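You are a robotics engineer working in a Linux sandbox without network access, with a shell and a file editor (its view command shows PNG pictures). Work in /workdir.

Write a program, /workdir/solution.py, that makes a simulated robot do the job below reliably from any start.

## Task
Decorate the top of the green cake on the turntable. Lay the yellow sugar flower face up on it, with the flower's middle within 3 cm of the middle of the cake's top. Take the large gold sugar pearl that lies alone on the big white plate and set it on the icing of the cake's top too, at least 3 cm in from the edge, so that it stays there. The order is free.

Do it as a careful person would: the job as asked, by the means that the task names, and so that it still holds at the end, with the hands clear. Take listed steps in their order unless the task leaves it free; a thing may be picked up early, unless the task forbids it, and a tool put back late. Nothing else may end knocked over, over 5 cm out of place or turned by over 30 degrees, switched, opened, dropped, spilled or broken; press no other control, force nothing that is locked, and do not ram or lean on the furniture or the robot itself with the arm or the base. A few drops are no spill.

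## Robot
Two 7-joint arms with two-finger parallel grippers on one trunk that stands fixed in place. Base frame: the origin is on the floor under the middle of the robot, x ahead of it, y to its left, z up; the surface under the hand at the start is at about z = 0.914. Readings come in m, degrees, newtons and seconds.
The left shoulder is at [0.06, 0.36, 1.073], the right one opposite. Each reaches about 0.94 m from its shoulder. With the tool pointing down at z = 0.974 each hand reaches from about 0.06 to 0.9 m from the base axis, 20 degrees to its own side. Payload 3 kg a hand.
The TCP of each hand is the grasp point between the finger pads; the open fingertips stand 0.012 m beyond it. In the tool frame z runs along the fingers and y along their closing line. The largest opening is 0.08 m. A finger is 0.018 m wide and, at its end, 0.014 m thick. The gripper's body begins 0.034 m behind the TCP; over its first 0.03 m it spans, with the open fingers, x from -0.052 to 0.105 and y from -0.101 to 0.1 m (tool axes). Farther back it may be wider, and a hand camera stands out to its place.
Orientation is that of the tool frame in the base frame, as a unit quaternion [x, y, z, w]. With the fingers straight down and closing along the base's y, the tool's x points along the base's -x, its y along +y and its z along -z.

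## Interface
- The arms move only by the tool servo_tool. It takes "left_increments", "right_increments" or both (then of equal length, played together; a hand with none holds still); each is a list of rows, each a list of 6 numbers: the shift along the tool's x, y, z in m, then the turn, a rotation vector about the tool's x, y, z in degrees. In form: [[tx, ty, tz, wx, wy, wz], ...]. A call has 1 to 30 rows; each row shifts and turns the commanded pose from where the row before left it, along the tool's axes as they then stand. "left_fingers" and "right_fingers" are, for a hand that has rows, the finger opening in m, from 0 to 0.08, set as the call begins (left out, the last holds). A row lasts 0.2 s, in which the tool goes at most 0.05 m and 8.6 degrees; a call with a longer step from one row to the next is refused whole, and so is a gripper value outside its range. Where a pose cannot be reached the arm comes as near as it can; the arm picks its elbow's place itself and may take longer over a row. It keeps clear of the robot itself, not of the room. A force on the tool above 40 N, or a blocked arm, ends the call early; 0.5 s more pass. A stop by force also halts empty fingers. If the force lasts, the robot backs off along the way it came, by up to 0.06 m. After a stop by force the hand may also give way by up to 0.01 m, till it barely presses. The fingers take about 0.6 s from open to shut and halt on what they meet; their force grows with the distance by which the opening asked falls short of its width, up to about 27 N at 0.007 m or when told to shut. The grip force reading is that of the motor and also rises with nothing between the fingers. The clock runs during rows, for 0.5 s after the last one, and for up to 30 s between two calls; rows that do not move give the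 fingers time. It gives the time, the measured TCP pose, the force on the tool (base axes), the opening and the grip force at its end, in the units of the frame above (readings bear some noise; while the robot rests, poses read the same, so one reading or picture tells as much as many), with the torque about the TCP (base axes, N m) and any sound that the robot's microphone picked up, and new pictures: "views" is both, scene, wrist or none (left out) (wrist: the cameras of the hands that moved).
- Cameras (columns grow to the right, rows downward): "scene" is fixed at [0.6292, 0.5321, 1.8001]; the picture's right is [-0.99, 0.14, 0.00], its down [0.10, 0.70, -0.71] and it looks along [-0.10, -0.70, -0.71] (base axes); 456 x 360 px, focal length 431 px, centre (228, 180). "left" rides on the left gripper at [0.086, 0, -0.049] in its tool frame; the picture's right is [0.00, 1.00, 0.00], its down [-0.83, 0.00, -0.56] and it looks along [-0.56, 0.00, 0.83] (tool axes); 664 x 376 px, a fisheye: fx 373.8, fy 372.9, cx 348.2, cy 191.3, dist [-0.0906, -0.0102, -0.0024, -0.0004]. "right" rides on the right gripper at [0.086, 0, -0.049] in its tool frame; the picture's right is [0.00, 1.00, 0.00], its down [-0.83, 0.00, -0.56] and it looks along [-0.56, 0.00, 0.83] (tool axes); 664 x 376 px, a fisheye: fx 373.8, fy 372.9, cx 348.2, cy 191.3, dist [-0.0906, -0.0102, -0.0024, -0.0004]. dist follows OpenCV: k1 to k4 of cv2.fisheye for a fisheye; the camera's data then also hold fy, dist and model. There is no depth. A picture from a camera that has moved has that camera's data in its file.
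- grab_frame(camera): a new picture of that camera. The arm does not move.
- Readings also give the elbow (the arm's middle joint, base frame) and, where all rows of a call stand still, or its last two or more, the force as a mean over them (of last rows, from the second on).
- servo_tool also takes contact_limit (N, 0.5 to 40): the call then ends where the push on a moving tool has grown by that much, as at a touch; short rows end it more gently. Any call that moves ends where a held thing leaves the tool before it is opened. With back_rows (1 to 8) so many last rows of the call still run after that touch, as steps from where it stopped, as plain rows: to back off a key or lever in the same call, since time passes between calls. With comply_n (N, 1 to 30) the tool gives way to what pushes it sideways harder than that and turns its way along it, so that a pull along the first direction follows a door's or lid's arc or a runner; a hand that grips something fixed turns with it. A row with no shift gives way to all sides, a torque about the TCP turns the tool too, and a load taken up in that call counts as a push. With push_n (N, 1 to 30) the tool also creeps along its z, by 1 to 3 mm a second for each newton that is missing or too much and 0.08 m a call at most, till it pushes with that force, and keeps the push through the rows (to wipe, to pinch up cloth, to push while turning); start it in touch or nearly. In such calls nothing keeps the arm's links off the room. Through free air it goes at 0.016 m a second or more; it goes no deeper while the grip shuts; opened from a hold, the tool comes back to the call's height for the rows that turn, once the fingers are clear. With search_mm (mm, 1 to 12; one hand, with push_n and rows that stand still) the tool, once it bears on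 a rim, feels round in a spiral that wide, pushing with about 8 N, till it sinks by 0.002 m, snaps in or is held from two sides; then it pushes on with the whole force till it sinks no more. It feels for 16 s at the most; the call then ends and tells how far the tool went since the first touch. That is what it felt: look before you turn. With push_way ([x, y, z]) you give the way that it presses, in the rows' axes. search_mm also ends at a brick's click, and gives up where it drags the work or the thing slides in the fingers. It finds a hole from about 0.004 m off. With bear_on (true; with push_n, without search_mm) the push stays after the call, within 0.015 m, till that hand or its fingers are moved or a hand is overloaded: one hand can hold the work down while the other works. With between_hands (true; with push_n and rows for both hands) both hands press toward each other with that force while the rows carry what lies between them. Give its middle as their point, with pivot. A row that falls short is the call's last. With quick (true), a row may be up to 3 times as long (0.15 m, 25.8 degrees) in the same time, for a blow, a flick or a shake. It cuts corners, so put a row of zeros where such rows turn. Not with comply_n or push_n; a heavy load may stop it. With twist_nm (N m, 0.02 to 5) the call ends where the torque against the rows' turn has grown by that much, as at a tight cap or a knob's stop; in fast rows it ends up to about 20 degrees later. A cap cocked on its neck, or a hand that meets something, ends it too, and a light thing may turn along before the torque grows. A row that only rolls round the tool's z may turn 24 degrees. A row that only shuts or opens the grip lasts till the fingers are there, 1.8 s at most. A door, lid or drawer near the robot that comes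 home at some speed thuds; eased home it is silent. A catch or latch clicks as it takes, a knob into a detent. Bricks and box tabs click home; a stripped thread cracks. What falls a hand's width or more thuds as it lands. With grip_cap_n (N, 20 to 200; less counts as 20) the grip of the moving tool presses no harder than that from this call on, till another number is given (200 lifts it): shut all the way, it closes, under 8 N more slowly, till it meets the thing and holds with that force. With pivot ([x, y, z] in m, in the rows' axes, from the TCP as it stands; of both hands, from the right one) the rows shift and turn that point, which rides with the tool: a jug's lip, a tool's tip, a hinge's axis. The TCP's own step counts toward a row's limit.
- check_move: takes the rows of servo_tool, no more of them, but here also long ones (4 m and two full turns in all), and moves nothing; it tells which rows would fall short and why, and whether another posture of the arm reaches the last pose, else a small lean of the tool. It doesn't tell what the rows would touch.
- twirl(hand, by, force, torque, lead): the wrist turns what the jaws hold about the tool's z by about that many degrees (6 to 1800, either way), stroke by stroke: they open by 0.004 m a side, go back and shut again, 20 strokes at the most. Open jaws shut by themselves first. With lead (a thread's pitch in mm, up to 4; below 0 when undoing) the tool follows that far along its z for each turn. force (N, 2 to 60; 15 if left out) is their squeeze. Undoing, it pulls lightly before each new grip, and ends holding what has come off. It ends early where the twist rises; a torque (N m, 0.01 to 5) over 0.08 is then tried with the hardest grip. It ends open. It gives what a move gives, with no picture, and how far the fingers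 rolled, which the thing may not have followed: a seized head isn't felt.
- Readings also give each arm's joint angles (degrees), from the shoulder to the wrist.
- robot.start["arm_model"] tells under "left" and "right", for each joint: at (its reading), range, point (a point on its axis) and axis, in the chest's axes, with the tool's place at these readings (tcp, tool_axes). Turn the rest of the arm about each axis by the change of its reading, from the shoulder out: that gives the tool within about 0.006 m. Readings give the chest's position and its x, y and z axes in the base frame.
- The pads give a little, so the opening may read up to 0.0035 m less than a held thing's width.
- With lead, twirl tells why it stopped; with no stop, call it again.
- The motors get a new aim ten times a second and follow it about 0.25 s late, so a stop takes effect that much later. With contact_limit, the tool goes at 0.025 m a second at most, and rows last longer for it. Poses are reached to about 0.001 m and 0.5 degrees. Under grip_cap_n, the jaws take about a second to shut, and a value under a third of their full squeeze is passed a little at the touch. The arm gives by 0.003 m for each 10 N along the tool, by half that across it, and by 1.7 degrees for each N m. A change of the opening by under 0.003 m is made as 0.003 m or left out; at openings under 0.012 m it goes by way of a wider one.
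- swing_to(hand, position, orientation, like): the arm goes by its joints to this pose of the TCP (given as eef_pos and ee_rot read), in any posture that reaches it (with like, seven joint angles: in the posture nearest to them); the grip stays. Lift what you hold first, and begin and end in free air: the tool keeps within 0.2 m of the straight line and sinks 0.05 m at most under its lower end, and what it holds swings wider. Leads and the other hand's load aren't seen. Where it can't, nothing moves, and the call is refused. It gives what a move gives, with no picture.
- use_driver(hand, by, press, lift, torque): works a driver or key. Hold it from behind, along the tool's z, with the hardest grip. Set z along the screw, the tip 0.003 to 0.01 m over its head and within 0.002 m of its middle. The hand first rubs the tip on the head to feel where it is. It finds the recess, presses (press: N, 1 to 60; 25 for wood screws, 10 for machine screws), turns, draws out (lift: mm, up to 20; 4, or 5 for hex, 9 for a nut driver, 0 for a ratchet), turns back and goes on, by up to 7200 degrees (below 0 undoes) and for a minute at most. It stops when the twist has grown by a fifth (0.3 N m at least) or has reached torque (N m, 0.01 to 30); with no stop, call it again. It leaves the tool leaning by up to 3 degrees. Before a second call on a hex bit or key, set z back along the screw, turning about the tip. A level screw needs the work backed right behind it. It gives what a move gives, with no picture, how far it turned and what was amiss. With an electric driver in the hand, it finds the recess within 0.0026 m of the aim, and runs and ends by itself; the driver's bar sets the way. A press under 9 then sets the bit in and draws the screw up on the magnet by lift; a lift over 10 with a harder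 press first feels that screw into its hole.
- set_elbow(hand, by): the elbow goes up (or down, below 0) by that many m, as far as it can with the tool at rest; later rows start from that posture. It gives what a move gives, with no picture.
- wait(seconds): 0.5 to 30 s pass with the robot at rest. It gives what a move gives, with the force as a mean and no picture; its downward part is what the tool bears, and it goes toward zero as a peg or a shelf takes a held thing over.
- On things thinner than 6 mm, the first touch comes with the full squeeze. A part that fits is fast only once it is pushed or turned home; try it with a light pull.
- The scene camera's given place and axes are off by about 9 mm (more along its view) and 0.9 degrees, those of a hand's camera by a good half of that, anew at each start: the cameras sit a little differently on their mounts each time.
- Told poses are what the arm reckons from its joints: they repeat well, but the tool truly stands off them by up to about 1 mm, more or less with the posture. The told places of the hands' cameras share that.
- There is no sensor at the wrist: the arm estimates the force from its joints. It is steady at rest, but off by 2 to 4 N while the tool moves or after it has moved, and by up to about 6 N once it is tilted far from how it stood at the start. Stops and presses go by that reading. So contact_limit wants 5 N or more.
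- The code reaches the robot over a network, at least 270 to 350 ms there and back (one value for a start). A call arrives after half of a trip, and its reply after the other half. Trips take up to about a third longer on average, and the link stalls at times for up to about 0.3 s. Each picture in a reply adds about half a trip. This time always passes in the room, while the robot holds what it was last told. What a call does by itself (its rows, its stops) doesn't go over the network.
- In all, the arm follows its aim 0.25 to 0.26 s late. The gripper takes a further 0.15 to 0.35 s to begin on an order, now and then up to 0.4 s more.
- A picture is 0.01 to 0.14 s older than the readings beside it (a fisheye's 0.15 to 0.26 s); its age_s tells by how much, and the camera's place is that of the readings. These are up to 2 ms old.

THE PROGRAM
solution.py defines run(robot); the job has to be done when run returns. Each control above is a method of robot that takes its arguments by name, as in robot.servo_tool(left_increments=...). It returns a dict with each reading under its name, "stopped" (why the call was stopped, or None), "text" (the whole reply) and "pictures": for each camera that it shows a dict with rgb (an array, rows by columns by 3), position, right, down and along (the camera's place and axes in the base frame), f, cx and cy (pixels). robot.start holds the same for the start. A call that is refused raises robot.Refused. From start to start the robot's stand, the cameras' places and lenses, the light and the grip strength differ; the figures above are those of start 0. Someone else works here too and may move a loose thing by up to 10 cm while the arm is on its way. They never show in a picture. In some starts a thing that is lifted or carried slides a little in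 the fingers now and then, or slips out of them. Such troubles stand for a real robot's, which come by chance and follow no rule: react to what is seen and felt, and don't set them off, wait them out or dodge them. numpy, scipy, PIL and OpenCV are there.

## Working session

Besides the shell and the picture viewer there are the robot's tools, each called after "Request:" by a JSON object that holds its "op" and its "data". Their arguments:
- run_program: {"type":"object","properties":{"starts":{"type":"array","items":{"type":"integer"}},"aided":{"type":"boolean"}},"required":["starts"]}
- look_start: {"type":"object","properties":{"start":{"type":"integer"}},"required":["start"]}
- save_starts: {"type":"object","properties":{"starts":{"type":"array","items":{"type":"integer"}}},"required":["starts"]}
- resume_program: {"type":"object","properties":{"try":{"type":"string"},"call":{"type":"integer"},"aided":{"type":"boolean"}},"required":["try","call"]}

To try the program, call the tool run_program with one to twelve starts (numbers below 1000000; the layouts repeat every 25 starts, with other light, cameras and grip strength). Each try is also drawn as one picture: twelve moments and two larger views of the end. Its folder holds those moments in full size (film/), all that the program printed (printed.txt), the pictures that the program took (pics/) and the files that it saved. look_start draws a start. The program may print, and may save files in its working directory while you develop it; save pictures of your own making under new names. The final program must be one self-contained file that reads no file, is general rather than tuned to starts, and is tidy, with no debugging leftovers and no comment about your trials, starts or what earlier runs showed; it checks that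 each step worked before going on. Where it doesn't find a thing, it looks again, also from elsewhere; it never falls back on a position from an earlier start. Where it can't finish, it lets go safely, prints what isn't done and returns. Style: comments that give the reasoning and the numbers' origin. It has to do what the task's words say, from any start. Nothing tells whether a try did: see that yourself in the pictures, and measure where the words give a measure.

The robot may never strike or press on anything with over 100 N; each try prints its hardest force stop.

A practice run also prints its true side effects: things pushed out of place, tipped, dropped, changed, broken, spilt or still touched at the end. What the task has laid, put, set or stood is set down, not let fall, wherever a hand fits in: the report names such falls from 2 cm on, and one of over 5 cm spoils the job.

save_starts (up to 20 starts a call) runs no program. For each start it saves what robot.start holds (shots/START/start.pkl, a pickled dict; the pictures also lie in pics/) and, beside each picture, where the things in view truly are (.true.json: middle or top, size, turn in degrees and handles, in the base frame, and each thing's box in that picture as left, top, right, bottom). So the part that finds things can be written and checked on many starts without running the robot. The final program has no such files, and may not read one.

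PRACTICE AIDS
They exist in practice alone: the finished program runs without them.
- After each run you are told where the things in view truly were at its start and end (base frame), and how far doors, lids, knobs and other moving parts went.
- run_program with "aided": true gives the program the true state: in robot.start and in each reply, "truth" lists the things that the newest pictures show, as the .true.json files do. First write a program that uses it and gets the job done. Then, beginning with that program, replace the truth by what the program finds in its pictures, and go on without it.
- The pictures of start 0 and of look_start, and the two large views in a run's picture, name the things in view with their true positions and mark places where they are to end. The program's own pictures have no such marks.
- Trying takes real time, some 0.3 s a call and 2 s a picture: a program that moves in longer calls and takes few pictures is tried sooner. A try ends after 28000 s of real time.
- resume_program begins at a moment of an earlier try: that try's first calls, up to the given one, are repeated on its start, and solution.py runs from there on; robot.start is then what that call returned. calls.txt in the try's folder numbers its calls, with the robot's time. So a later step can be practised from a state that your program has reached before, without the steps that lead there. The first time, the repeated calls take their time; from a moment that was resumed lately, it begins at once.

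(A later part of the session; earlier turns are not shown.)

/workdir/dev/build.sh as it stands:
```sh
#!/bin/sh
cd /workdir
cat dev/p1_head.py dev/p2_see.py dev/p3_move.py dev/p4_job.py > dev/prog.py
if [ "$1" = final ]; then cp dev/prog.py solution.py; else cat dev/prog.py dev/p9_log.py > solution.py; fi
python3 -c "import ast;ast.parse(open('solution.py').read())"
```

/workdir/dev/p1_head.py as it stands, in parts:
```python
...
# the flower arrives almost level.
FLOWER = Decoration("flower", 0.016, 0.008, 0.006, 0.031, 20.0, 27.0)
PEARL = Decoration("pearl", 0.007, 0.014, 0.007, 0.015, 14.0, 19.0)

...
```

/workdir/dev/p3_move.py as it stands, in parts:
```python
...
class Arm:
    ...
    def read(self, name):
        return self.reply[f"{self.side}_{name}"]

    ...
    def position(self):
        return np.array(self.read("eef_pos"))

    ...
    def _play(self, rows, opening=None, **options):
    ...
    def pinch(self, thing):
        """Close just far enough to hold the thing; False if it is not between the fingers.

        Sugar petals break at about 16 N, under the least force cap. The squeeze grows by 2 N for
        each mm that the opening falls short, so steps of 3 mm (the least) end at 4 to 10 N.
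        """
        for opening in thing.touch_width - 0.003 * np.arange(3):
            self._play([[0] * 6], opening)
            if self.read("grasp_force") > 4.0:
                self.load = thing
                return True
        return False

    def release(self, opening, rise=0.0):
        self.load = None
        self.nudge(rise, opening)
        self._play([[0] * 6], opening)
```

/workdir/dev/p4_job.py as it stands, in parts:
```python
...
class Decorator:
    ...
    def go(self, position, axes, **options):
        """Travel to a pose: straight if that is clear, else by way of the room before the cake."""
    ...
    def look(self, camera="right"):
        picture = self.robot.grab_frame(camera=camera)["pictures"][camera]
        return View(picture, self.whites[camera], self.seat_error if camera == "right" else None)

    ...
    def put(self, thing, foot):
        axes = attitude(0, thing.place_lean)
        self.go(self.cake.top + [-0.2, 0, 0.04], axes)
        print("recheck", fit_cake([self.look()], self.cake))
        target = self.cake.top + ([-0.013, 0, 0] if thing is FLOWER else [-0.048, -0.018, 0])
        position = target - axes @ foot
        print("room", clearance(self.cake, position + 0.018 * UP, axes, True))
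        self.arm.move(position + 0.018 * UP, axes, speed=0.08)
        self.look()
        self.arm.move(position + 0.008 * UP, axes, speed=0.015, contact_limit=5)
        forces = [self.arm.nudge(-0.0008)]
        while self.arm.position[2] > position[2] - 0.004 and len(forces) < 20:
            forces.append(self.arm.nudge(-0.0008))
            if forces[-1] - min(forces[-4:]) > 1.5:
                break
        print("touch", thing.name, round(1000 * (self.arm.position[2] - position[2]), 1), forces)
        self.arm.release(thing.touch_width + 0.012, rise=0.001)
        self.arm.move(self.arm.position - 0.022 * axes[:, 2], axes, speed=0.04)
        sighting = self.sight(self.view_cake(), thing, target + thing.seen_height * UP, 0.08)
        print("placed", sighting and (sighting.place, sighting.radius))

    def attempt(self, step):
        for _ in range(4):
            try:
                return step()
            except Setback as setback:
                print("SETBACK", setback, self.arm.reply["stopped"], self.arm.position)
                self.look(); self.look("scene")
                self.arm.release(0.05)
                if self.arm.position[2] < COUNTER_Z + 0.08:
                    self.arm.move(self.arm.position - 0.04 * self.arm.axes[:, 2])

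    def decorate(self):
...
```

View /workdir/runs/007_start1/film.png

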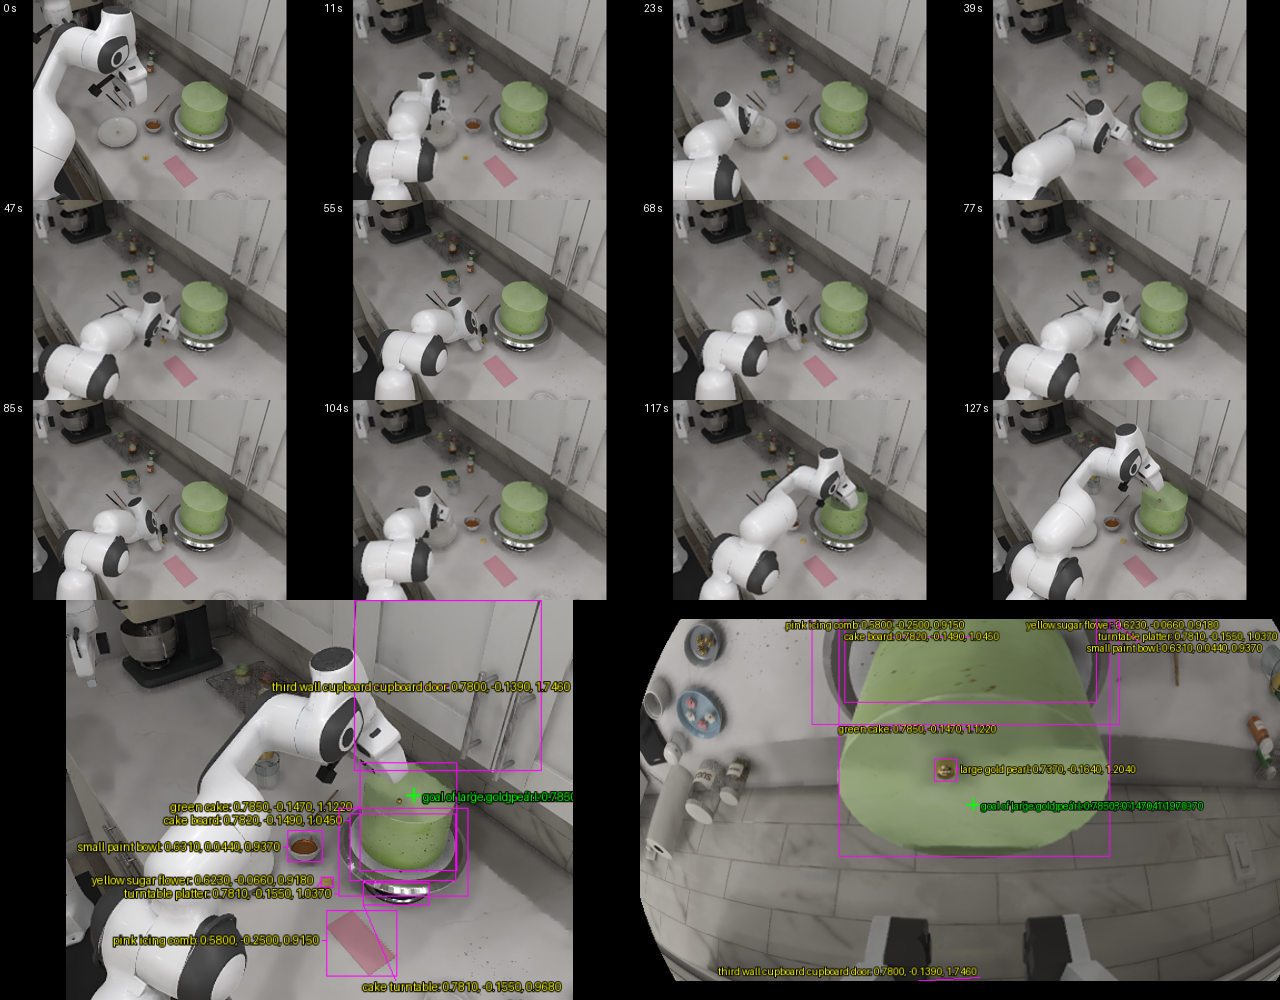

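```bash
cd /workdir; for s in 3 5 7; do echo == $s; grep -n -B1 -A26 "^flower far" runs/007_start$s/printed.txt | cut -c1-200; done; cat dev/mont.py dev/crop.py; python3 dev/mont.py runs/007_start1 8 9 10 13 14 15
```

```text
== 3
38-   pic 13 right
39:flower far [ 0.4647 -0.0823  0.92  ] 0.0153 -15 near [ 0.4637 -0.0835  0.92  ] 0.0153 -15 tri [ 0.4656 -0.0819  0.9185] 0.0001 yaw 39 20.0
40-   .33 t=43.0 [0.4603, -0.0847, 0.9366] F=[-0.2, -2.1, 0.2] w=0.051 g=0.2  
41-   .34 t=44.7 [0.4639, -0.0837, 0.9303] F=[-1.3, -2.0, 1.2] w=0.051 g=0.0  
42-   .35 t=46.1 [0.4638, -0.0837, 0.9303] F=[-1.3, -2.0, 1.3] w=0.0314 g=1.0  
43-   .36 t=47.4 [0.4638, -0.0837, 0.9303] F=[-1.3, -1.9, 1.2] w=0.0298 g=5.5  
44-   pic 14 right
45-   .38 t=50.1 [0.4447, -0.0987, 0.995] F=[1.4, 0.7, -0.6] w=0.0298 g=5.7  
46-   .39 t=53.4 [0.6345, -0.1469, 1.2334] F=[-2.4, 0.7, 0.2] w=0.0298 g=5.3  
47-   pic 15 right
48-   TRUTH yellow sugar flower ([0.64, -0.147, 1.222], -125.0, 7)
49-recheck Cake(top=array([ 0.8303, -0.1466,  1.1943]), radius=np.float64(0.10178368111037929))
50-room 0.023963915304758457
51-   .41 t=57.4 [0.819, -0.1475, 1.2296] F=[-1.7, -0.7, 1.7] w=0.0298 g=5.1  
52-   pic 16 right
53-   TRUTH yellow sugar flower ([0.824, -0.148, 1.218], -125.0, 7)
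54-   .43 t=59.9 [0.818, -0.1463, 1.2184] F=[-2.1, -0.9, 1.6] w=0.0298 g=5.5  
55-   .44 t=61.2 [0.8181, -0.1463, 1.2176] F=[-2.3, -0.1, 1.9] w=0.0298 g=5.6  
56-   .45 t=62.5 [0.8182, -0.1463, 1.2164] F=[-2.4, -0.6, 1.3] w=0.0298 g=5.7  
57-   .46 t=63.8 [0.8179, -0.1463, 1.2154] F=[-2.8, -0.6, 1.3] w=0.0298 g=5.6  
58-   .47 t=65.1 [0.8182, -0.1463, 1.2144] F=[-2.0, 0.2, 1.0] w=0.0298 g=5.7  
59-   .48 t=66.4 [0.8182, -0.1463, 1.2144] F=[-1.9, 0.1, 1.1] w=0.0298 g=6.0  
60-   .49 t=67.6 [0.818, -0.1462, 1.2137] F=[-2.0, -0.4, 1.1] w=0.0298 g=5.2  
61-   .50 t=68.9 [0.8179, -0.1463, 1.2133] F=[-1.3, -0.5, 2.4] w=0.0298 g=5.4  
62-   .51 t=70.2 [0.8179, -0.1463, 1.2132] F=[-1.5, -0.7, 3.5] w=0.0298 g=5.3  
63-touch flower 2.9 [1.9, 1.3, 1.3, 1.0, 1.1, 1.1, 2.4, 3.5]
64-   .52 t=71.5 [0.8179, -0.1463, 1.2121] F=[-2.8, -0.4, 0.4] w=0.0428 g=0.1  
65-   .53 t=72.5 [0.8181, -0.1463, 1.2121] F=[-2.6, -0.5, 0.1] w=0.0428 g=0.0  
== 5
25-   pic 8 right
26:flower far [ 0.491  -0.1502  0.92  ] 0.0156 -18 near [ 0.4913 -0.151   0.92  ] 0.016 -19 tri [ 0.4905 -0.1507  0.9206] 0.0003 yaw 0 20.0
27-   .21 t=32.5 [0.4865, -0.1501, 0.9368] F=[-0.7, 0.9, 3.5] w=0.0511 g=0.1  
28-   .22 t=34.2 [0.4897, -0.1495, 0.9295] F=[0.2, 0.1, 3.2] w=0.0511 g=0.1  
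29-   .23 t=35.7 [0.4895, -0.1497, 0.9293] F=[0.2, 0.1, 3.0] w=0.0316 g=0.9  
30-   .24 t=37.7 [0.4895, -0.1497, 0.9293] F=[0.1, 0.0, 3.0] w=0.0296 g=5.2  
31-   pic 9 right
32-   .26 t=40.5 [0.4651, -0.1504, 0.9954] F=[0.3, 0.2, 0.3] w=0.0296 g=5.5  
33-   .27 t=43.6 [0.5873, -0.1971, 1.2366] F=[-1.4, 0.4, 1.1] w=0.0296 g=5.4  
34-   pic 10 right
35-   TRUTH yellow sugar flower ([0.589, -0.197, 1.226], -90.0, 7)
36-recheck Cake(top=array([ 0.7823, -0.197 ,  1.1969]), radius=np.float64(0.10245367988573051))
37-room 0.024415224014079813
38-   .29 t=47.8 [0.7712, -0.1965, 1.2311] F=[-1.0, -0.9, -0.1] w=0.0296 g=5.5  
39-   pic 11 right
40-   TRUTH yellow sugar flower ([0.773, -0.197, 1.22], -90.0, 7)
41-   .31 t=50.2 [0.7706, -0.1954, 1.22] F=[-0.9, -1.4, 0.5] w=0.0296 g=5.5  
42-   .32 t=51.5 [0.7704, -0.1956, 1.2193] F=[-0.9, -1.6, 0.8] w=0.0296 g=5.2  
43-   .33 t=52.8 [0.7704, -0.1957, 1.2182] F=[-0.8, -1.8, 1.2] w=0.0296 g=5.5  
44-   .34 t=54.0 [0.7704, -0.1957, 1.2182] F=[-0.7, -1.8, 1.2] w=0.0296 g=5.1  
45-   .35 t=55.3 [0.7706, -0.1956, 1.2174] F=[-0.8, -1.0, 1.7] w=0.0296 g=5.2  
46-   .36 t=56.6 [0.7705, -0.1956, 1.2163] F=[-0.8, -1.0, 1.7] w=0.0296 g=5.6  
47-   .37 t=57.9 [0.7704, -0.1957, 1.2152] F=[-0.2, -0.9, 1.6] w=0.0296 g=5.3  
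48-   .38 t=59.2 [0.7704, -0.1955, 1.2143] F=[0.4, -1.3, 1.4] w=0.0296 g=5.3  
49-   .39 t=60.5 [0.7704, -0.1954, 1.2144] F=[0.3, -1.3, 1.4] w=0.0296 g=5.4  
50-   .40 t=61.7 [0.7706, -0.1957, 1.2131] F=[-0.3, -1.2, 1.4] w=0.0296 g=5.9  
51-   .41 t=63.0 [0.7705, -0.1959, 1.2125] F=[0.0, -1.2, 1.6] w=0.0296 g=5.4  
52-   .42 t=64.2 [0.7705, -0.1959, 1.2125] F=[0.0, -1.3, 4.4] w=0.0296 g=5.6  
== 7
25-   pic 8 right
26:flower far [ 0.4884 -0.1031  0.92  ] 0.0152 -18 near [ 0.4861 -0.104   0.92  ] 0.015 -19 tri [ 0.4894 -0.102   0.9177] 0.0003 yaw 36 20.0
27-   .21 t=30.6 [0.4852, -0.1053, 0.9366] F=[-0.5, -2.4, -1.3] w=0.051 g=0.1  
28-   .22 t=32.2 [0.4873, -0.1044, 0.9299] F=[0.1, -2.6, -0.2] w=0.051 g=0.0  
29-   .23 t=33.6 [0.4873, -0.1044, 0.93] F=[0.1, -2.7, 0.1] w=0.0314 g=0.9  
30-   .24 t=35.0 [0.4872, -0.1044, 0.93] F=[0.0, -2.5, -0.1] w=0.0294 g=7.2  
31-   pic 9 right
32-   TRUTH yellow sugar flower ([0.491, -0.102, 0.918], -90.0, 5)
33-   .26 t=37.5 [0.4665, -0.1171, 0.9957] F=[-0.5, -1.2, -2.2] w=0.0294 g=7.0  
34-   .27 t=40.3 [0.586, -0.1484, 1.2336] F=[-1.1, -2.6, -1.5] w=0.0294 g=7.0  
35-   pic 10 right
36-   TRUTH yellow sugar flower ([0.592, -0.148, 1.222], -126.0, 9)
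37-recheck Cake(top=array([ 0.78  , -0.1486,  1.1933]), radius=np.float64(0.10163893996427176))
38-room 0.024284892337690493
39-   .29 t=44.2 [0.7683, -0.1485, 1.2261] F=[-1.8, -1.5, -3.4] w=0.0294 g=6.7  
40-   pic 11 right
41-   TRUTH yellow sugar flower ([0.774, -0.149, 1.215], -126.0, 9)
42-   .31 t=46.5 [0.7686, -0.1485, 1.218] F=[-0.2, -1.8, -1.3] w=0.0294 g=7.1  
43-   .32 t=47.7 [0.7683, -0.1485, 1.2167] F=[-0.7, -2.4, -0.9] w=0.0294 g=7.0  
44-   .33 t=48.9 [0.7683, -0.1486, 1.2159] F=[-1.3, -3.6, -1.6] w=0.0294 g=6.7  
45-   .34 t=50.1 [0.7683, -0.1486, 1.2147] F=[-0.2, -3.0, -2.1] w=0.0294 g=6.8  
46-   .35 t=51.3 [0.7684, -0.1481, 1.2141] F=[0.3, -3.2, -1.4] w=0.0294 g=6.6  
47-   .36 t=52.5 [0.7684, -0.1485, 1.2129] F=[-0.7, -2.3, -2.2] w=0.0294 g=6.8  
48-   .37 t=53.8 [0.7683, -0.1485, 1.2125] F=[-0.1, -3.0, -0.5] w=0.0294 g=6.9  
49-touch flower 3.5 [-0.9, -1.6, -2.1, -1.4, -2.2, -0.5]
50-   .38 t=55.0 [0.7682, -0.1484, 1.2134] F=[-1.1, -3.1, -0.7] w=0.0434 g=0.0  
51-   .39 t=56.0 [0.7681, -0.1485, 1.2138] F=[-1.1, -3.0, -0.8] w=0.0434 g=0.0  
52-   .40 t=57.8 [0.7582, -0.1484, 1.2334] F=[-1.7, -2.6, -2.2] w=0.0434 g=0.1  
import sys,pickle,cv2,numpy as np
L=pickle.load(open(sys.argv[1]+'/log.pkl','rb'))
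idx=[int(a) for a in sys.argv[2:]] or range(len(L))
ims=[]
for k in idx:
    tag,c,p=L[k][:3]
    im=np.zeros((376,664,3),np.uint8);r=p['rgb'][::-1,::-1,::-1] if c!='scene' else p['rgb'][...,::-1];im[:r.shape[0],:r.shape[1]]=r;cv2.putText(im,f'{k} {tag} {c}',(5,15),0,0.5,(0,0,255));ims.append(im)
while len(ims)%3: ims.append(ims[0]*0)
cv2.imwrite('/tmp/a.png',np.vstack([np.hstack(ims[i:i+3]) for i in range(0,len(ims),3)]))
import sys,pickle,cv2,numpy as np
# usage: crop.py run x0 y0 w h scale idx...
L=pickle.load(open(sys.argv[1]+'/log.pkl','rb'));x0,y0,w,h,sc=map(int,sys.argv[2:7]);ims=[]
for k in map(int,sys.argv[7:]):
    r=L[k][2]['rgb'][y0:y0+h,x0:x0+w][::-1,::-1,::-1];r=np.clip(r*(200/np.percentile(r,95)),0,255).astype(np.uint8)
    r=cv2.resize(r,None,fx=sc,fy=sc,interpolation=cv2.INTER_CUBIC);cv2.putText(r,f'{k} {L[k][0]}',(5,15),0,0.5,(0,0,255));ims.append(r)
n=max(1,1800//(w*sc))
while len(ims)%n: ims.append(ims[0]*0)
cv2.imwrite('/tmp/a.png',np.vstack([np.hstack(ims[i:i+n]) for i in range(0,len(ims),n)]))
```

View /tmp/a.png

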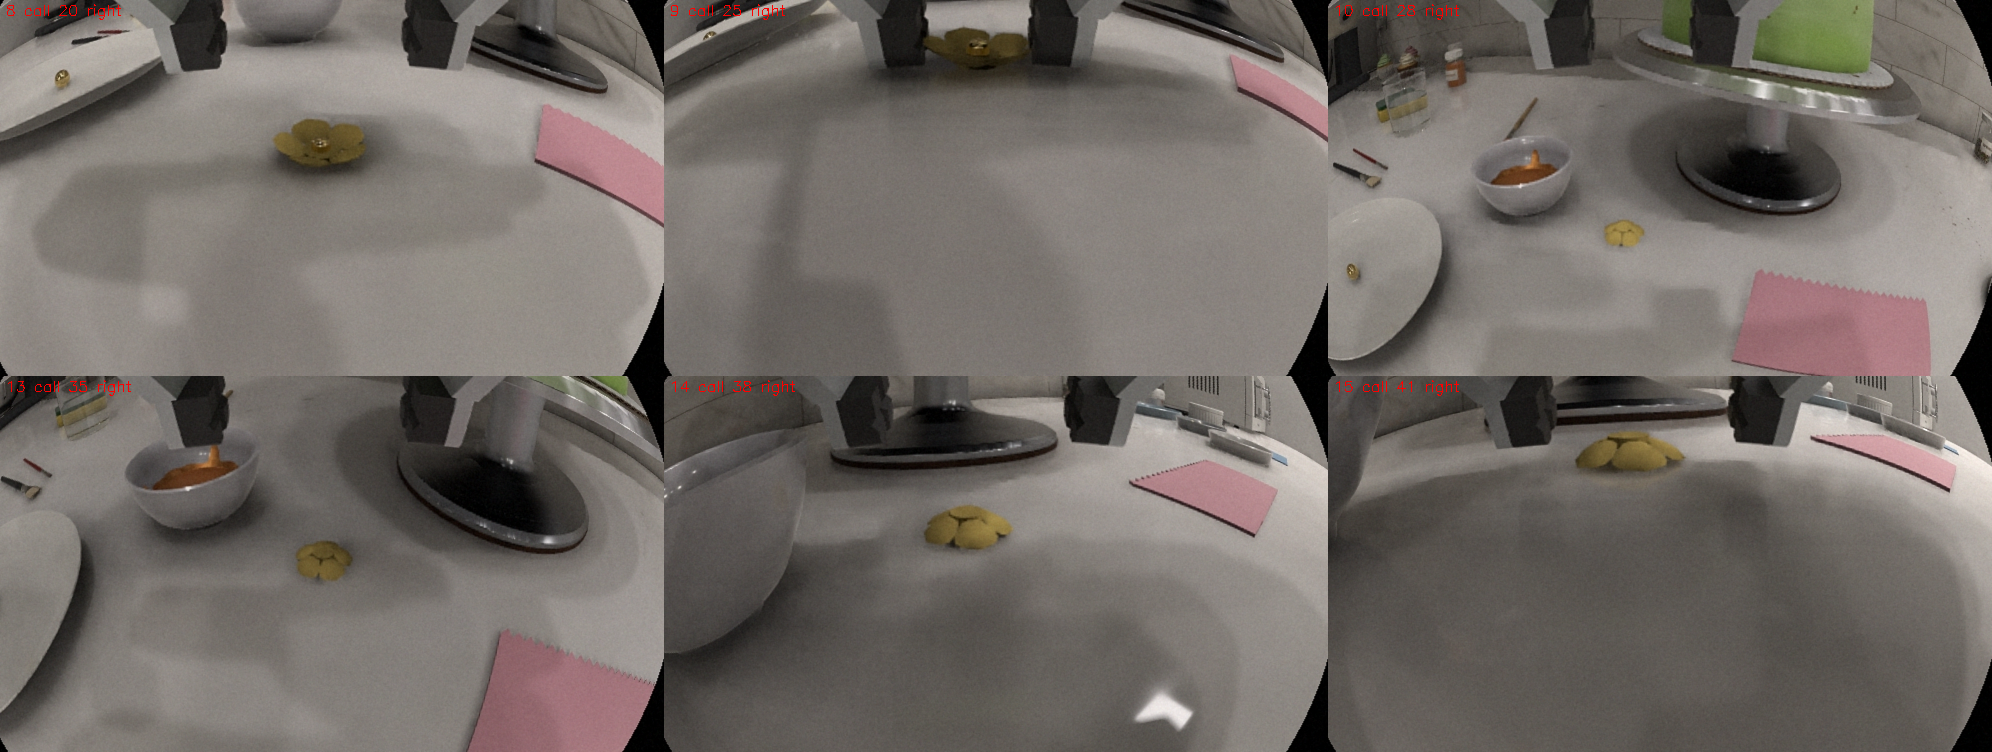

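```bash
cd /workdir; cp -r dev dev_v2; python3 - <<'E'
import re
s=open('dev/p3_move.py').read()
old=s[s.index("        for opening in thing.touch_width - 0.003"):s.index("    def release")]
new='''        for opening in thing.touch_width - np.array([0.003, 0.004, 0.005]):
            self._play([[0] * 6], opening + 0.0035)
            self._play([[0] * 6], opening)
            self._play([[0] * 6])
            if self.read("grasp_force") > 3.0:
                self.load = thing
                return True
        return False

'''
s=s.replace(old,new);open('dev/p3_move.py','w').write(s)
s=open('dev/p1_head.py').read()
s=s.replace("0.006, 0.031,","0.006, 0.0317,").replace("0.007, 0.015,","0.007, 0.014,");open('dev/p1_head.py','w').write(s)
s=open('dev/p4_job.py').read()
s=s.replace('''        self.go(self.cake.top + [-0.2, 0, 0.04], axes)
''','''        self.go(np.r_[self.arm.position[:2], self.cake.top[2] + 0.02], self.arm.axes)
        self.go(self.cake.top + [-0.2, 0, 0.04], axes)
''')
s=s.replace('''                self.look(); self.look("scene")
''','''                self.look(); self.look("scene")
                if "slipped" in str(setback):
                    self.robot.wait(seconds=2); self.look(); self.look("scene"); self.look("left")
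                    return
''')
open('dev/p4_job.py','w').write(s)
E
sh dev/build.sh
```

```text
(no output)
```

Request:
{"op": "run_program", "data": {"starts": [4,6,8,9,10,11,12,13,14,15,16,17], "aided": true}}

```text
start 4: the program ran to its end; ended at 122 s after 87 calls; force stops 0; side effects: none; picture: runs/008_start4/film.png
truly, at the start (base frame, m): yellow sugar flower middle [0.49, -0.1, 0.918], turned -90.0 degrees; cake top top [0.785, -0.146, 1.197], turned -90.0 degrees
truly, at the end (base frame, m): yellow sugar flower middle [0.769, -0.145, 1.202], turned -125.0 degrees; cake top top [0.785, -0.146, 1.197], turned -90.0 degrees; large gold pearl middle [0.735, -0.163, 1.204], turned -130.0 degrees; green cake middle [0.785, -0.146, 1.122], turned -90.0 degrees; cake board middle [0.782, -0.149, 1.045], turned -90.0 degrees; turntable platter middle [0.781, -0.155, 1.037], turned to 0.0 degrees (shut 0.0, open 360.0); cake turntable middle [0.781, -0.155, 0.968], turned -90.0 degrees; third wall cupboard cupboard door middle [0.78, -0.138, 1.746], turned to 0.0 degrees (shut 0.0, open 94.0); small paint bowl middle [0.628, 0.03, 0.937], turned -90.0 degrees; pink icing comb middle [0.58, -0.25, 0.915], turned -90.0 degrees
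truly, parts that move: turntable platter turns from 0 (shut) to 360 (open) degrees: 0 at the start, 0 to 0.4 on the way, 0 at the end; wooden paint brush bristles turns from 0 (shut) to 55 (open) degrees: 0.3 at the start, 0.3 to 0.3 on the way, 0.3 at the end; third wall cupboard cupboard door turns from 0 (shut) to 94 (open) degrees: 0 at the start, 0 to 0 on the way, 0 at the end; wide black brush bristles turns from 0 (shut) to 55 (open) degrees: 0.4 at the start, 0.4 to 0.4 on the way, 0.4 at the end; fine red brush bristles turns from 0 (shut) to 55 (open) degrees: 0.3 at the start, 0.3 to 0.3 on the way, 0.3 at the end; top tool cabinet drawer slides from 0 (shut) to 475 (open) mm: 0 at the start, 0 to 0 on the way, 0 at the end
28 ] 0.0 yaw 40 14.0
   .59 t=82.3 [0.4594, 0.1085, 0.944] F=[0.5, -0.9, 0.6] w=0.0335 g=0.0  
   .60 t=83.9 [0.461, 0.1111, 0.9362] F=[0.7, -0.5, 1.5] w=0.0335 g=0.0  
   .61 t=85.3 [0.4609, 0.1111, 0.9363] F=[0.7, -0.4, 1.5] w=0.0145 g=0.0  
   .62 t=86.8 [0.4609, 0.1111, 0.9363] F=[0.8, -0.3, 1.5] w=0.013 g=6.8  
   .63 t=87.8 [0.4609, 0.1111, 0.9363] F=[0.7, -0.3, 1.5] w=0.013 g=6.8  
   pic 15 right
   TRUTH large gold pearl ([0.46, 0.11, 0.927], -90.0, 1)
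   .65 t=90.4 [0.4476, 0.0996, 1.0046] F=[1.1, 0.1, -0.4] w=0.013 g=7.5  
   .66 t=93.0 [0.4472, 0.0977, 1.2178] F=[-0.4, -0.6, -0.5] w=0.013 g=6.6  
   .67 t=96.0 [0.5852, -0.1447, 1.2369] F=[-0.4, -1.0, 0.3] w=0.013 g=7.2  
   pic 16 right
   TRUTH large gold pearl ([0.585, -0.145, 1.227], -129.0, 5)
recheck Cake(top=array([ 0.7799, -0.1461,  1.1979]), radius=np.float64(0.10140075084712004))
room 0.023807360140301173
   .69 t=99.5 [0.7369, -0.1628, 1.2304] F=[1.1, -1.4, -0.9] w=0.013 g=7.5  
   pic 17 right
   TRUTH large gold pearl ([0.737, -0.163, 1.221], -130.0, 5)
   .71 t=101.9 [0.7355, -0.1629, 1.221] F=[1.6, -1.1, -0.4] w=0.013 g=7.0  
   .72 t=103.1 [0.7356, -0.1628, 1.2199] F=[1.6, -1.4, -0.6] w=0.013 g=7.5  
   .73 t=104.3 [0.7354, -0.1627, 1.2193] F=[1.8, -1.9, -0.5] w=0.013 g=7.0  
   .74 t=105.5 [0.7355, -0.1626, 1.2184] F=[2.0, -1.9, -1.0] w=0.013 g=7.3  
   .75 t=106.7 [0.7354, -0.1629, 1.2175] F=[1.7, -1.9, -0.9] w=0.013 g=7.5  
   .76 t=108.0 [0.7355, -0.1627, 1.2167] F=[1.7, -1.6, -0.1] w=0.013 g=6.9  
   .77 t=109.2 [0.7357, -0.163, 1.2157] F=[1.0, -1.7, 0.2] w=0.013 g=7.0  
   .78 t=110.5 [0.7357, -0.1629, 1.2149] F=[1.2, -1.6, 0.1] w=0.013 g=6.7  
   .79 t=111.7 [0.7357, -0.1627, 1.2142] F=[2.1, -1.5, -0.5] w=0.013 g=7.0  
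   .80 t=112.9 [0.7355, -0.1629, 1.2134] F=[2.0, -1.7, 0.2] w=0.013 g=7.0  
   .81 t=114.1 [0.7355, -0.1629, 1.2128] F=[2.5, -1.6, 0.6] w=0.013 g=6.9  
   .82 t=115.2 [0.7355, -0.1629, 1.2128] F=[3.2, -1.6, 2.5] w=0.013 g=6.8  
touch pearl -0.4 [-0.6, -0.5, -1.0, -0.9, -0.1, 0.2, 0.1, -0.5, 0.2, 0.6, 2.5]
   .83 t=116.9 [0.7356, -0.1628, 1.2126] F=[0.8, -1.7, 0.2] w=0.026 g=0.0  
   .84 t=117.9 [0.7355, -0.1628, 1.2127] F=[0.8, -1.7, 0.4] w=0.026 g=0.0  
   .85 t=119.5 [0.728, -0.1627, 1.2337] F=[-0.7, -0.3, 0.0] w=0.026 g=0.1  
   .86 t=121.1 [0.6589, -0.1454, 1.3353] F=[0.4, -2.0, -0.3] w=0.026 g=0.2  
   pic 18 right
   TRUTH large gold pearl ([0.735, -0.163, 1.204], -130.0, 5)
placed (array([ 0.7353, -0.162 ,  1.2049]), np.float64(0.006885451944930479))

start 6: the program ran to its end; ended at 114 s after 76 calls; force stops 0; side effects: none; picture: runs/008_start6/film.png
truly, at the start (base frame, m): yellow sugar flower middle [0.54, -0.1, 0.918], turned -90.0 degrees; cake top top [0.835, -0.147, 1.197], turned -90.0 degrees; large gold pearl middle [0.51, 0.11, 0.927], turned -90.0 degrees
truly, at the end (base frame, m): yellow sugar flower middle [0.823, -0.147, 1.202], turned -118.0 degrees; cake top top [0.835, -0.147, 1.197], turned -89.0 degrees; large gold pearl middle [0.789, -0.165, 1.204], turned -125.0 degrees; green cake middle [0.835, -0.147, 1.122], turned -89.0 degrees; cake board middle [0.832, -0.149, 1.045], turned -89.0 degrees; turntable platter middle [0.831, -0.155, 1.037], turned to 0.6 degrees (shut 0.0, open 360.0); cake turntable middle [0.831, -0.155, 0.968], turned -90.0 degrees; third wall cupboard cupboard door middle [0.83, -0.139, 1.746], turned to 0.0 degrees (shut 0.0, open 94.0); small paint bowl middle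 [0.678, 0.029, 0.937], turned -90.0 degrees; pink icing comb middle [0.63, -0.25, 0.915], turned -90.0 degrees
truly, parts that move: turntable platter turns from 0 (shut) to 360 (open) degrees: 0 at the start, 0 to 0.6 on the way, 0.6 at the end; wooden paint brush bristles turns from 0 (shut) to 55 (open) degrees: 0.3 at the start, 0.3 to 0.3 on the way, 0.3 at the end; third wall cupboard cupboard door turns from 0 (shut) to 94 (open) degrees: 0 at the start, 0 to 0 on the way, 0 at the end; wide black brush bristles turns from 0 (shut) to 55 (open) degrees: 0.4 at the start, 0.4 to 0.4 on the way, 0.4 at the end; fine red brush bristles turns from 0 (shut) to 55 (open) degrees: 0.3 at the start, 0.3 to 0.3 on the way, 0.3 at the end; top tool cabinet drawer slides from 0 (shut) to 475 (open) mm: 0 at the start, 0 to 0 on the way, 0 at the end
e top ([0.835, -0.147, 1.197], -89.0, None)
placed (array([ 0.8248, -0.1479,  1.2023]), np.float64(0.016564309564858246))
   .48 t=74.0 [0.4936, 0.0915, 1.0453] F=[0.2, 0.9, 0.3] w=0.0439 g=0.0  
   pic 13 right
   .51 t=76.8 [0.5037, 0.1028, 0.9733] F=[-0.1, 0.6, 0.6] w=0.0337 g=0.0  
   pic 14 right
pearl far [0.5112 0.1089 0.927 ] 0.0069 0 near [0.5111 0.1091 0.927 ] 0.0068 0 tri [0.5112 0.109  0.927 ] 0.0001 yaw 36 14.0
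   .53 t=79.2 [0.5089, 0.1078, 0.9435] F=[-0.6, 1.6, 0.7] w=0.0337 g=0.2  
   .54 t=80.9 [0.5112, 0.1087, 0.9347] F=[-0.4, 2.1, 1.9] w=0.0337 g=0.1  
   .55 t=82.4 [0.5111, 0.1086, 0.9347] F=[-0.3, 1.5, 1.5] w=0.0149 g=0.1  
   .56 t=84.0 [0.5112, 0.1086, 0.9347] F=[-0.5, 1.6, 1.5] w=0.0132 g=8.1  
   .57 t=85.1 [0.5112, 0.1086, 0.9347] F=[-0.5, 1.5, 1.5] w=0.0132 g=8.1  
   pic 15 right
   TRUTH large gold pearl ([0.511, 0.109, 0.927], -90.0, 3)
   .59 t=87.6 [0.4978, 0.0994, 1.003] F=[-1.2, 1.3, -2.6] w=0.0129 g=8.9  
   .60 t=90.3 [0.4958, 0.0998, 1.2167] F=[0.0, 1.9, -0.9] w=0.0129 g=9.6  
   .61 t=93.5 [0.6372, -0.1476, 1.2363] F=[-0.3, 2.8, 0.1] w=0.0129 g=10.1  
   pic 16 right
   TRUTH large gold pearl ([0.638, -0.147, 1.226], -125.0, 6)
recheck Cake(top=array([ 0.8326, -0.1478,  1.1963]), radius=np.float64(0.10194703566083836))
room 0.023595810055417336
   .63 t=97.1 [0.787, -0.1654, 1.2286] F=[-1.4, 2.7, -0.5] w=0.0129 g=9.6  
   pic 17 right
   TRUTH large gold pearl ([0.788, -0.165, 1.218], -125.0, 6)
   .65 t=99.5 [0.7874, -0.1656, 1.2193] F=[0.2, 2.0, 0.7] w=0.0129 g=9.7  
   .66 t=100.8 [0.7875, -0.1657, 1.218] F=[0.2, 1.8, 1.1] w=0.0129 g=9.8  
   .67 t=102.0 [0.7875, -0.1657, 1.2181] F=[0.1, 1.9, 1.1] w=0.0129 g=9.8  
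   .68 t=103.3 [0.7873, -0.1657, 1.217] F=[-0.3, 2.1, 1.4] w=0.0129 g=9.2  
   .69 t=104.6 [0.7876, -0.1655, 1.2162] F=[-0.4, 1.3, 0.7] w=0.0129 g=9.1  
   .70 t=105.8 [0.7875, -0.1657, 1.215] F=[-0.6, 1.4, 1.3] w=0.0129 g=9.4  
   .71 t=107.1 [0.7873, -0.1656, 1.2146] F=[-0.4, 1.7, 2.3] w=0.0129 g=8.7  
touch pearl 3.7 [1.1, 1.1, 1.4, 0.7, 1.3, 2.3]
   .72 t=108.7 [0.7875, -0.1657, 1.2155] F=[-0.1, 2.1, 0.0] w=0.0257 g=0.1  
   .73 t=109.8 [0.7875, -0.1657, 1.2155] F=[-0.1, 2.1, 0.0] w=0.0257 g=0.1  
   .74 t=111.4 [0.7805, -0.1663, 1.2361] F=[0.3, 2.6, -0.8] w=0.0257 g=0.0  
   .75 t=113.1 [0.7104, -0.1474, 1.3337] F=[0.4, 1.9, -0.9] w=0.0257 g=0.0  
   pic 18 right
   TRUTH large gold pearl ([0.789, -0.165, 1.204], -125.0, 6)
placed (array([ 0.7902, -0.1665,  1.2033]), np.float64(0.007000336939181312))

start 8: the program ran to its end; ended at 118 s after 84 calls; force stops 0; side effects: none; picture: runs/008_start8/film.png
truly, at the start (base frame, m): yellow sugar flower middle [0.49, -0.1, 0.918], turned -90.0 degrees; cake top top [0.785, -0.146, 1.197], turned -90.0 degrees
truly, at the end (base frame, m): yellow sugar flower middle [0.77, -0.147, 1.202], turned -125.0 degrees; cake top top [0.785, -0.146, 1.197], turned -91.0 degrees; large gold pearl middle [0.735, -0.164, 1.204], turned -129.0 degrees; green cake middle [0.785, -0.146, 1.122], turned -91.0 degrees; cake board middle [0.782, -0.149, 1.045], turned -91.0 degrees; turntable platter middle [0.781, -0.155, 1.037], turned to -0.5 degrees (shut 0.0, open 360.0); cake turntable middle [0.781, -0.155, 0.968], turned -90.0 degrees; third wall cupboard cupboard door middle [0.78, -0.138, 1.746], turned to 0.0 degrees (shut 0.0, open 94.0); small paint bowl middle [0.628, 0.03, 0.937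], turned -90.0 degrees; pink icing comb middle [0.58, -0.25, 0.915], turned -90.0 degrees
truly, parts that move: turntable platter turns from 0 (shut) to 360 (open) degrees: 0 at the start, -0.5 to 0 on the way, -0.5 at the end; wooden paint brush bristles turns from 0 (shut) to 55 (open) degrees: 0.3 at the start, 0.3 to 0.3 on the way, 0.3 at the end; third wall cupboard cupboard door turns from 0 (shut) to 94 (open) degrees: 0 at the start, 0 to 0 on the way, 0 at the end; wide black brush bristles turns from 0 (shut) to 55 (open) degrees: 0.4 at the start, 0.4 to 0.4 on the way, 0.4 at the end; fine red brush bristles turns from 0 (shut) to 55 (open) degrees: 0.3 at the start, 0.3 to 0.3 on the way, 0.3 at the end; top tool cabinet drawer slides from 0 (shut) to 475 (open) mm: 0 at the start, 0 to 0 on the way, 0 at the end
.11   0.9275] 0.0002 yaw 39 14.0
   .55 t=77.4 [0.4611, 0.1078, 0.9428] F=[0.5, 0.3, -0.8] w=0.0341 g=0.1  
   .56 t=79.0 [0.4616, 0.1107, 0.9356] F=[1.3, -0.6, 0.6] w=0.0341 g=0.1  
   .57 t=80.4 [0.4616, 0.1107, 0.9356] F=[1.4, -0.6, 0.5] w=0.014 g=0.1  
   .58 t=81.8 [0.4616, 0.1107, 0.9356] F=[1.3, -0.6, 0.6] w=0.013 g=7.2  
   .59 t=82.9 [0.4616, 0.1107, 0.9356] F=[1.4, -0.5, 0.6] w=0.013 g=6.3  
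   pic 15 right
   .61 t=85.4 [0.4485, 0.0991, 1.0038] F=[1.2, 0.2, 0.8] w=0.013 g=6.3  
   .62 t=88.0 [0.4484, 0.0994, 1.2184] F=[0.9, 1.7, -0.9] w=0.013 g=6.7  
   .63 t=91.0 [0.5851, -0.1478, 1.2384] F=[1.1, -1.1, 1.1] w=0.013 g=6.8  
   pic 16 right
   TRUTH large gold pearl ([0.584, -0.148, 1.23], -129.0, 5)
recheck Cake(top=array([ 0.7811, -0.1481,  1.1983]), radius=np.float64(0.10166168151793657))
room 0.0244459472794694
   .65 t=94.5 [0.7365, -0.1658, 1.2309] F=[0.5, -1.0, 0.3] w=0.013 g=7.0  
   pic 17 right
   TRUTH large gold pearl ([0.736, -0.165, 1.222], -129.0, 5)
   .67 t=96.7 [0.7367, -0.1641, 1.2224] F=[0.8, -0.8, -0.6] w=0.013 g=6.9  
   .68 t=97.9 [0.7367, -0.164, 1.2216] F=[0.5, -1.2, 0.9] w=0.013 g=6.7  
   .69 t=99.2 [0.7367, -0.164, 1.2205] F=[0.6, -0.1, 0.4] w=0.013 g=7.1  
   .70 t=100.3 [0.7366, -0.1639, 1.2196] F=[0.6, 0.7, 1.6] w=0.013 g=7.1  
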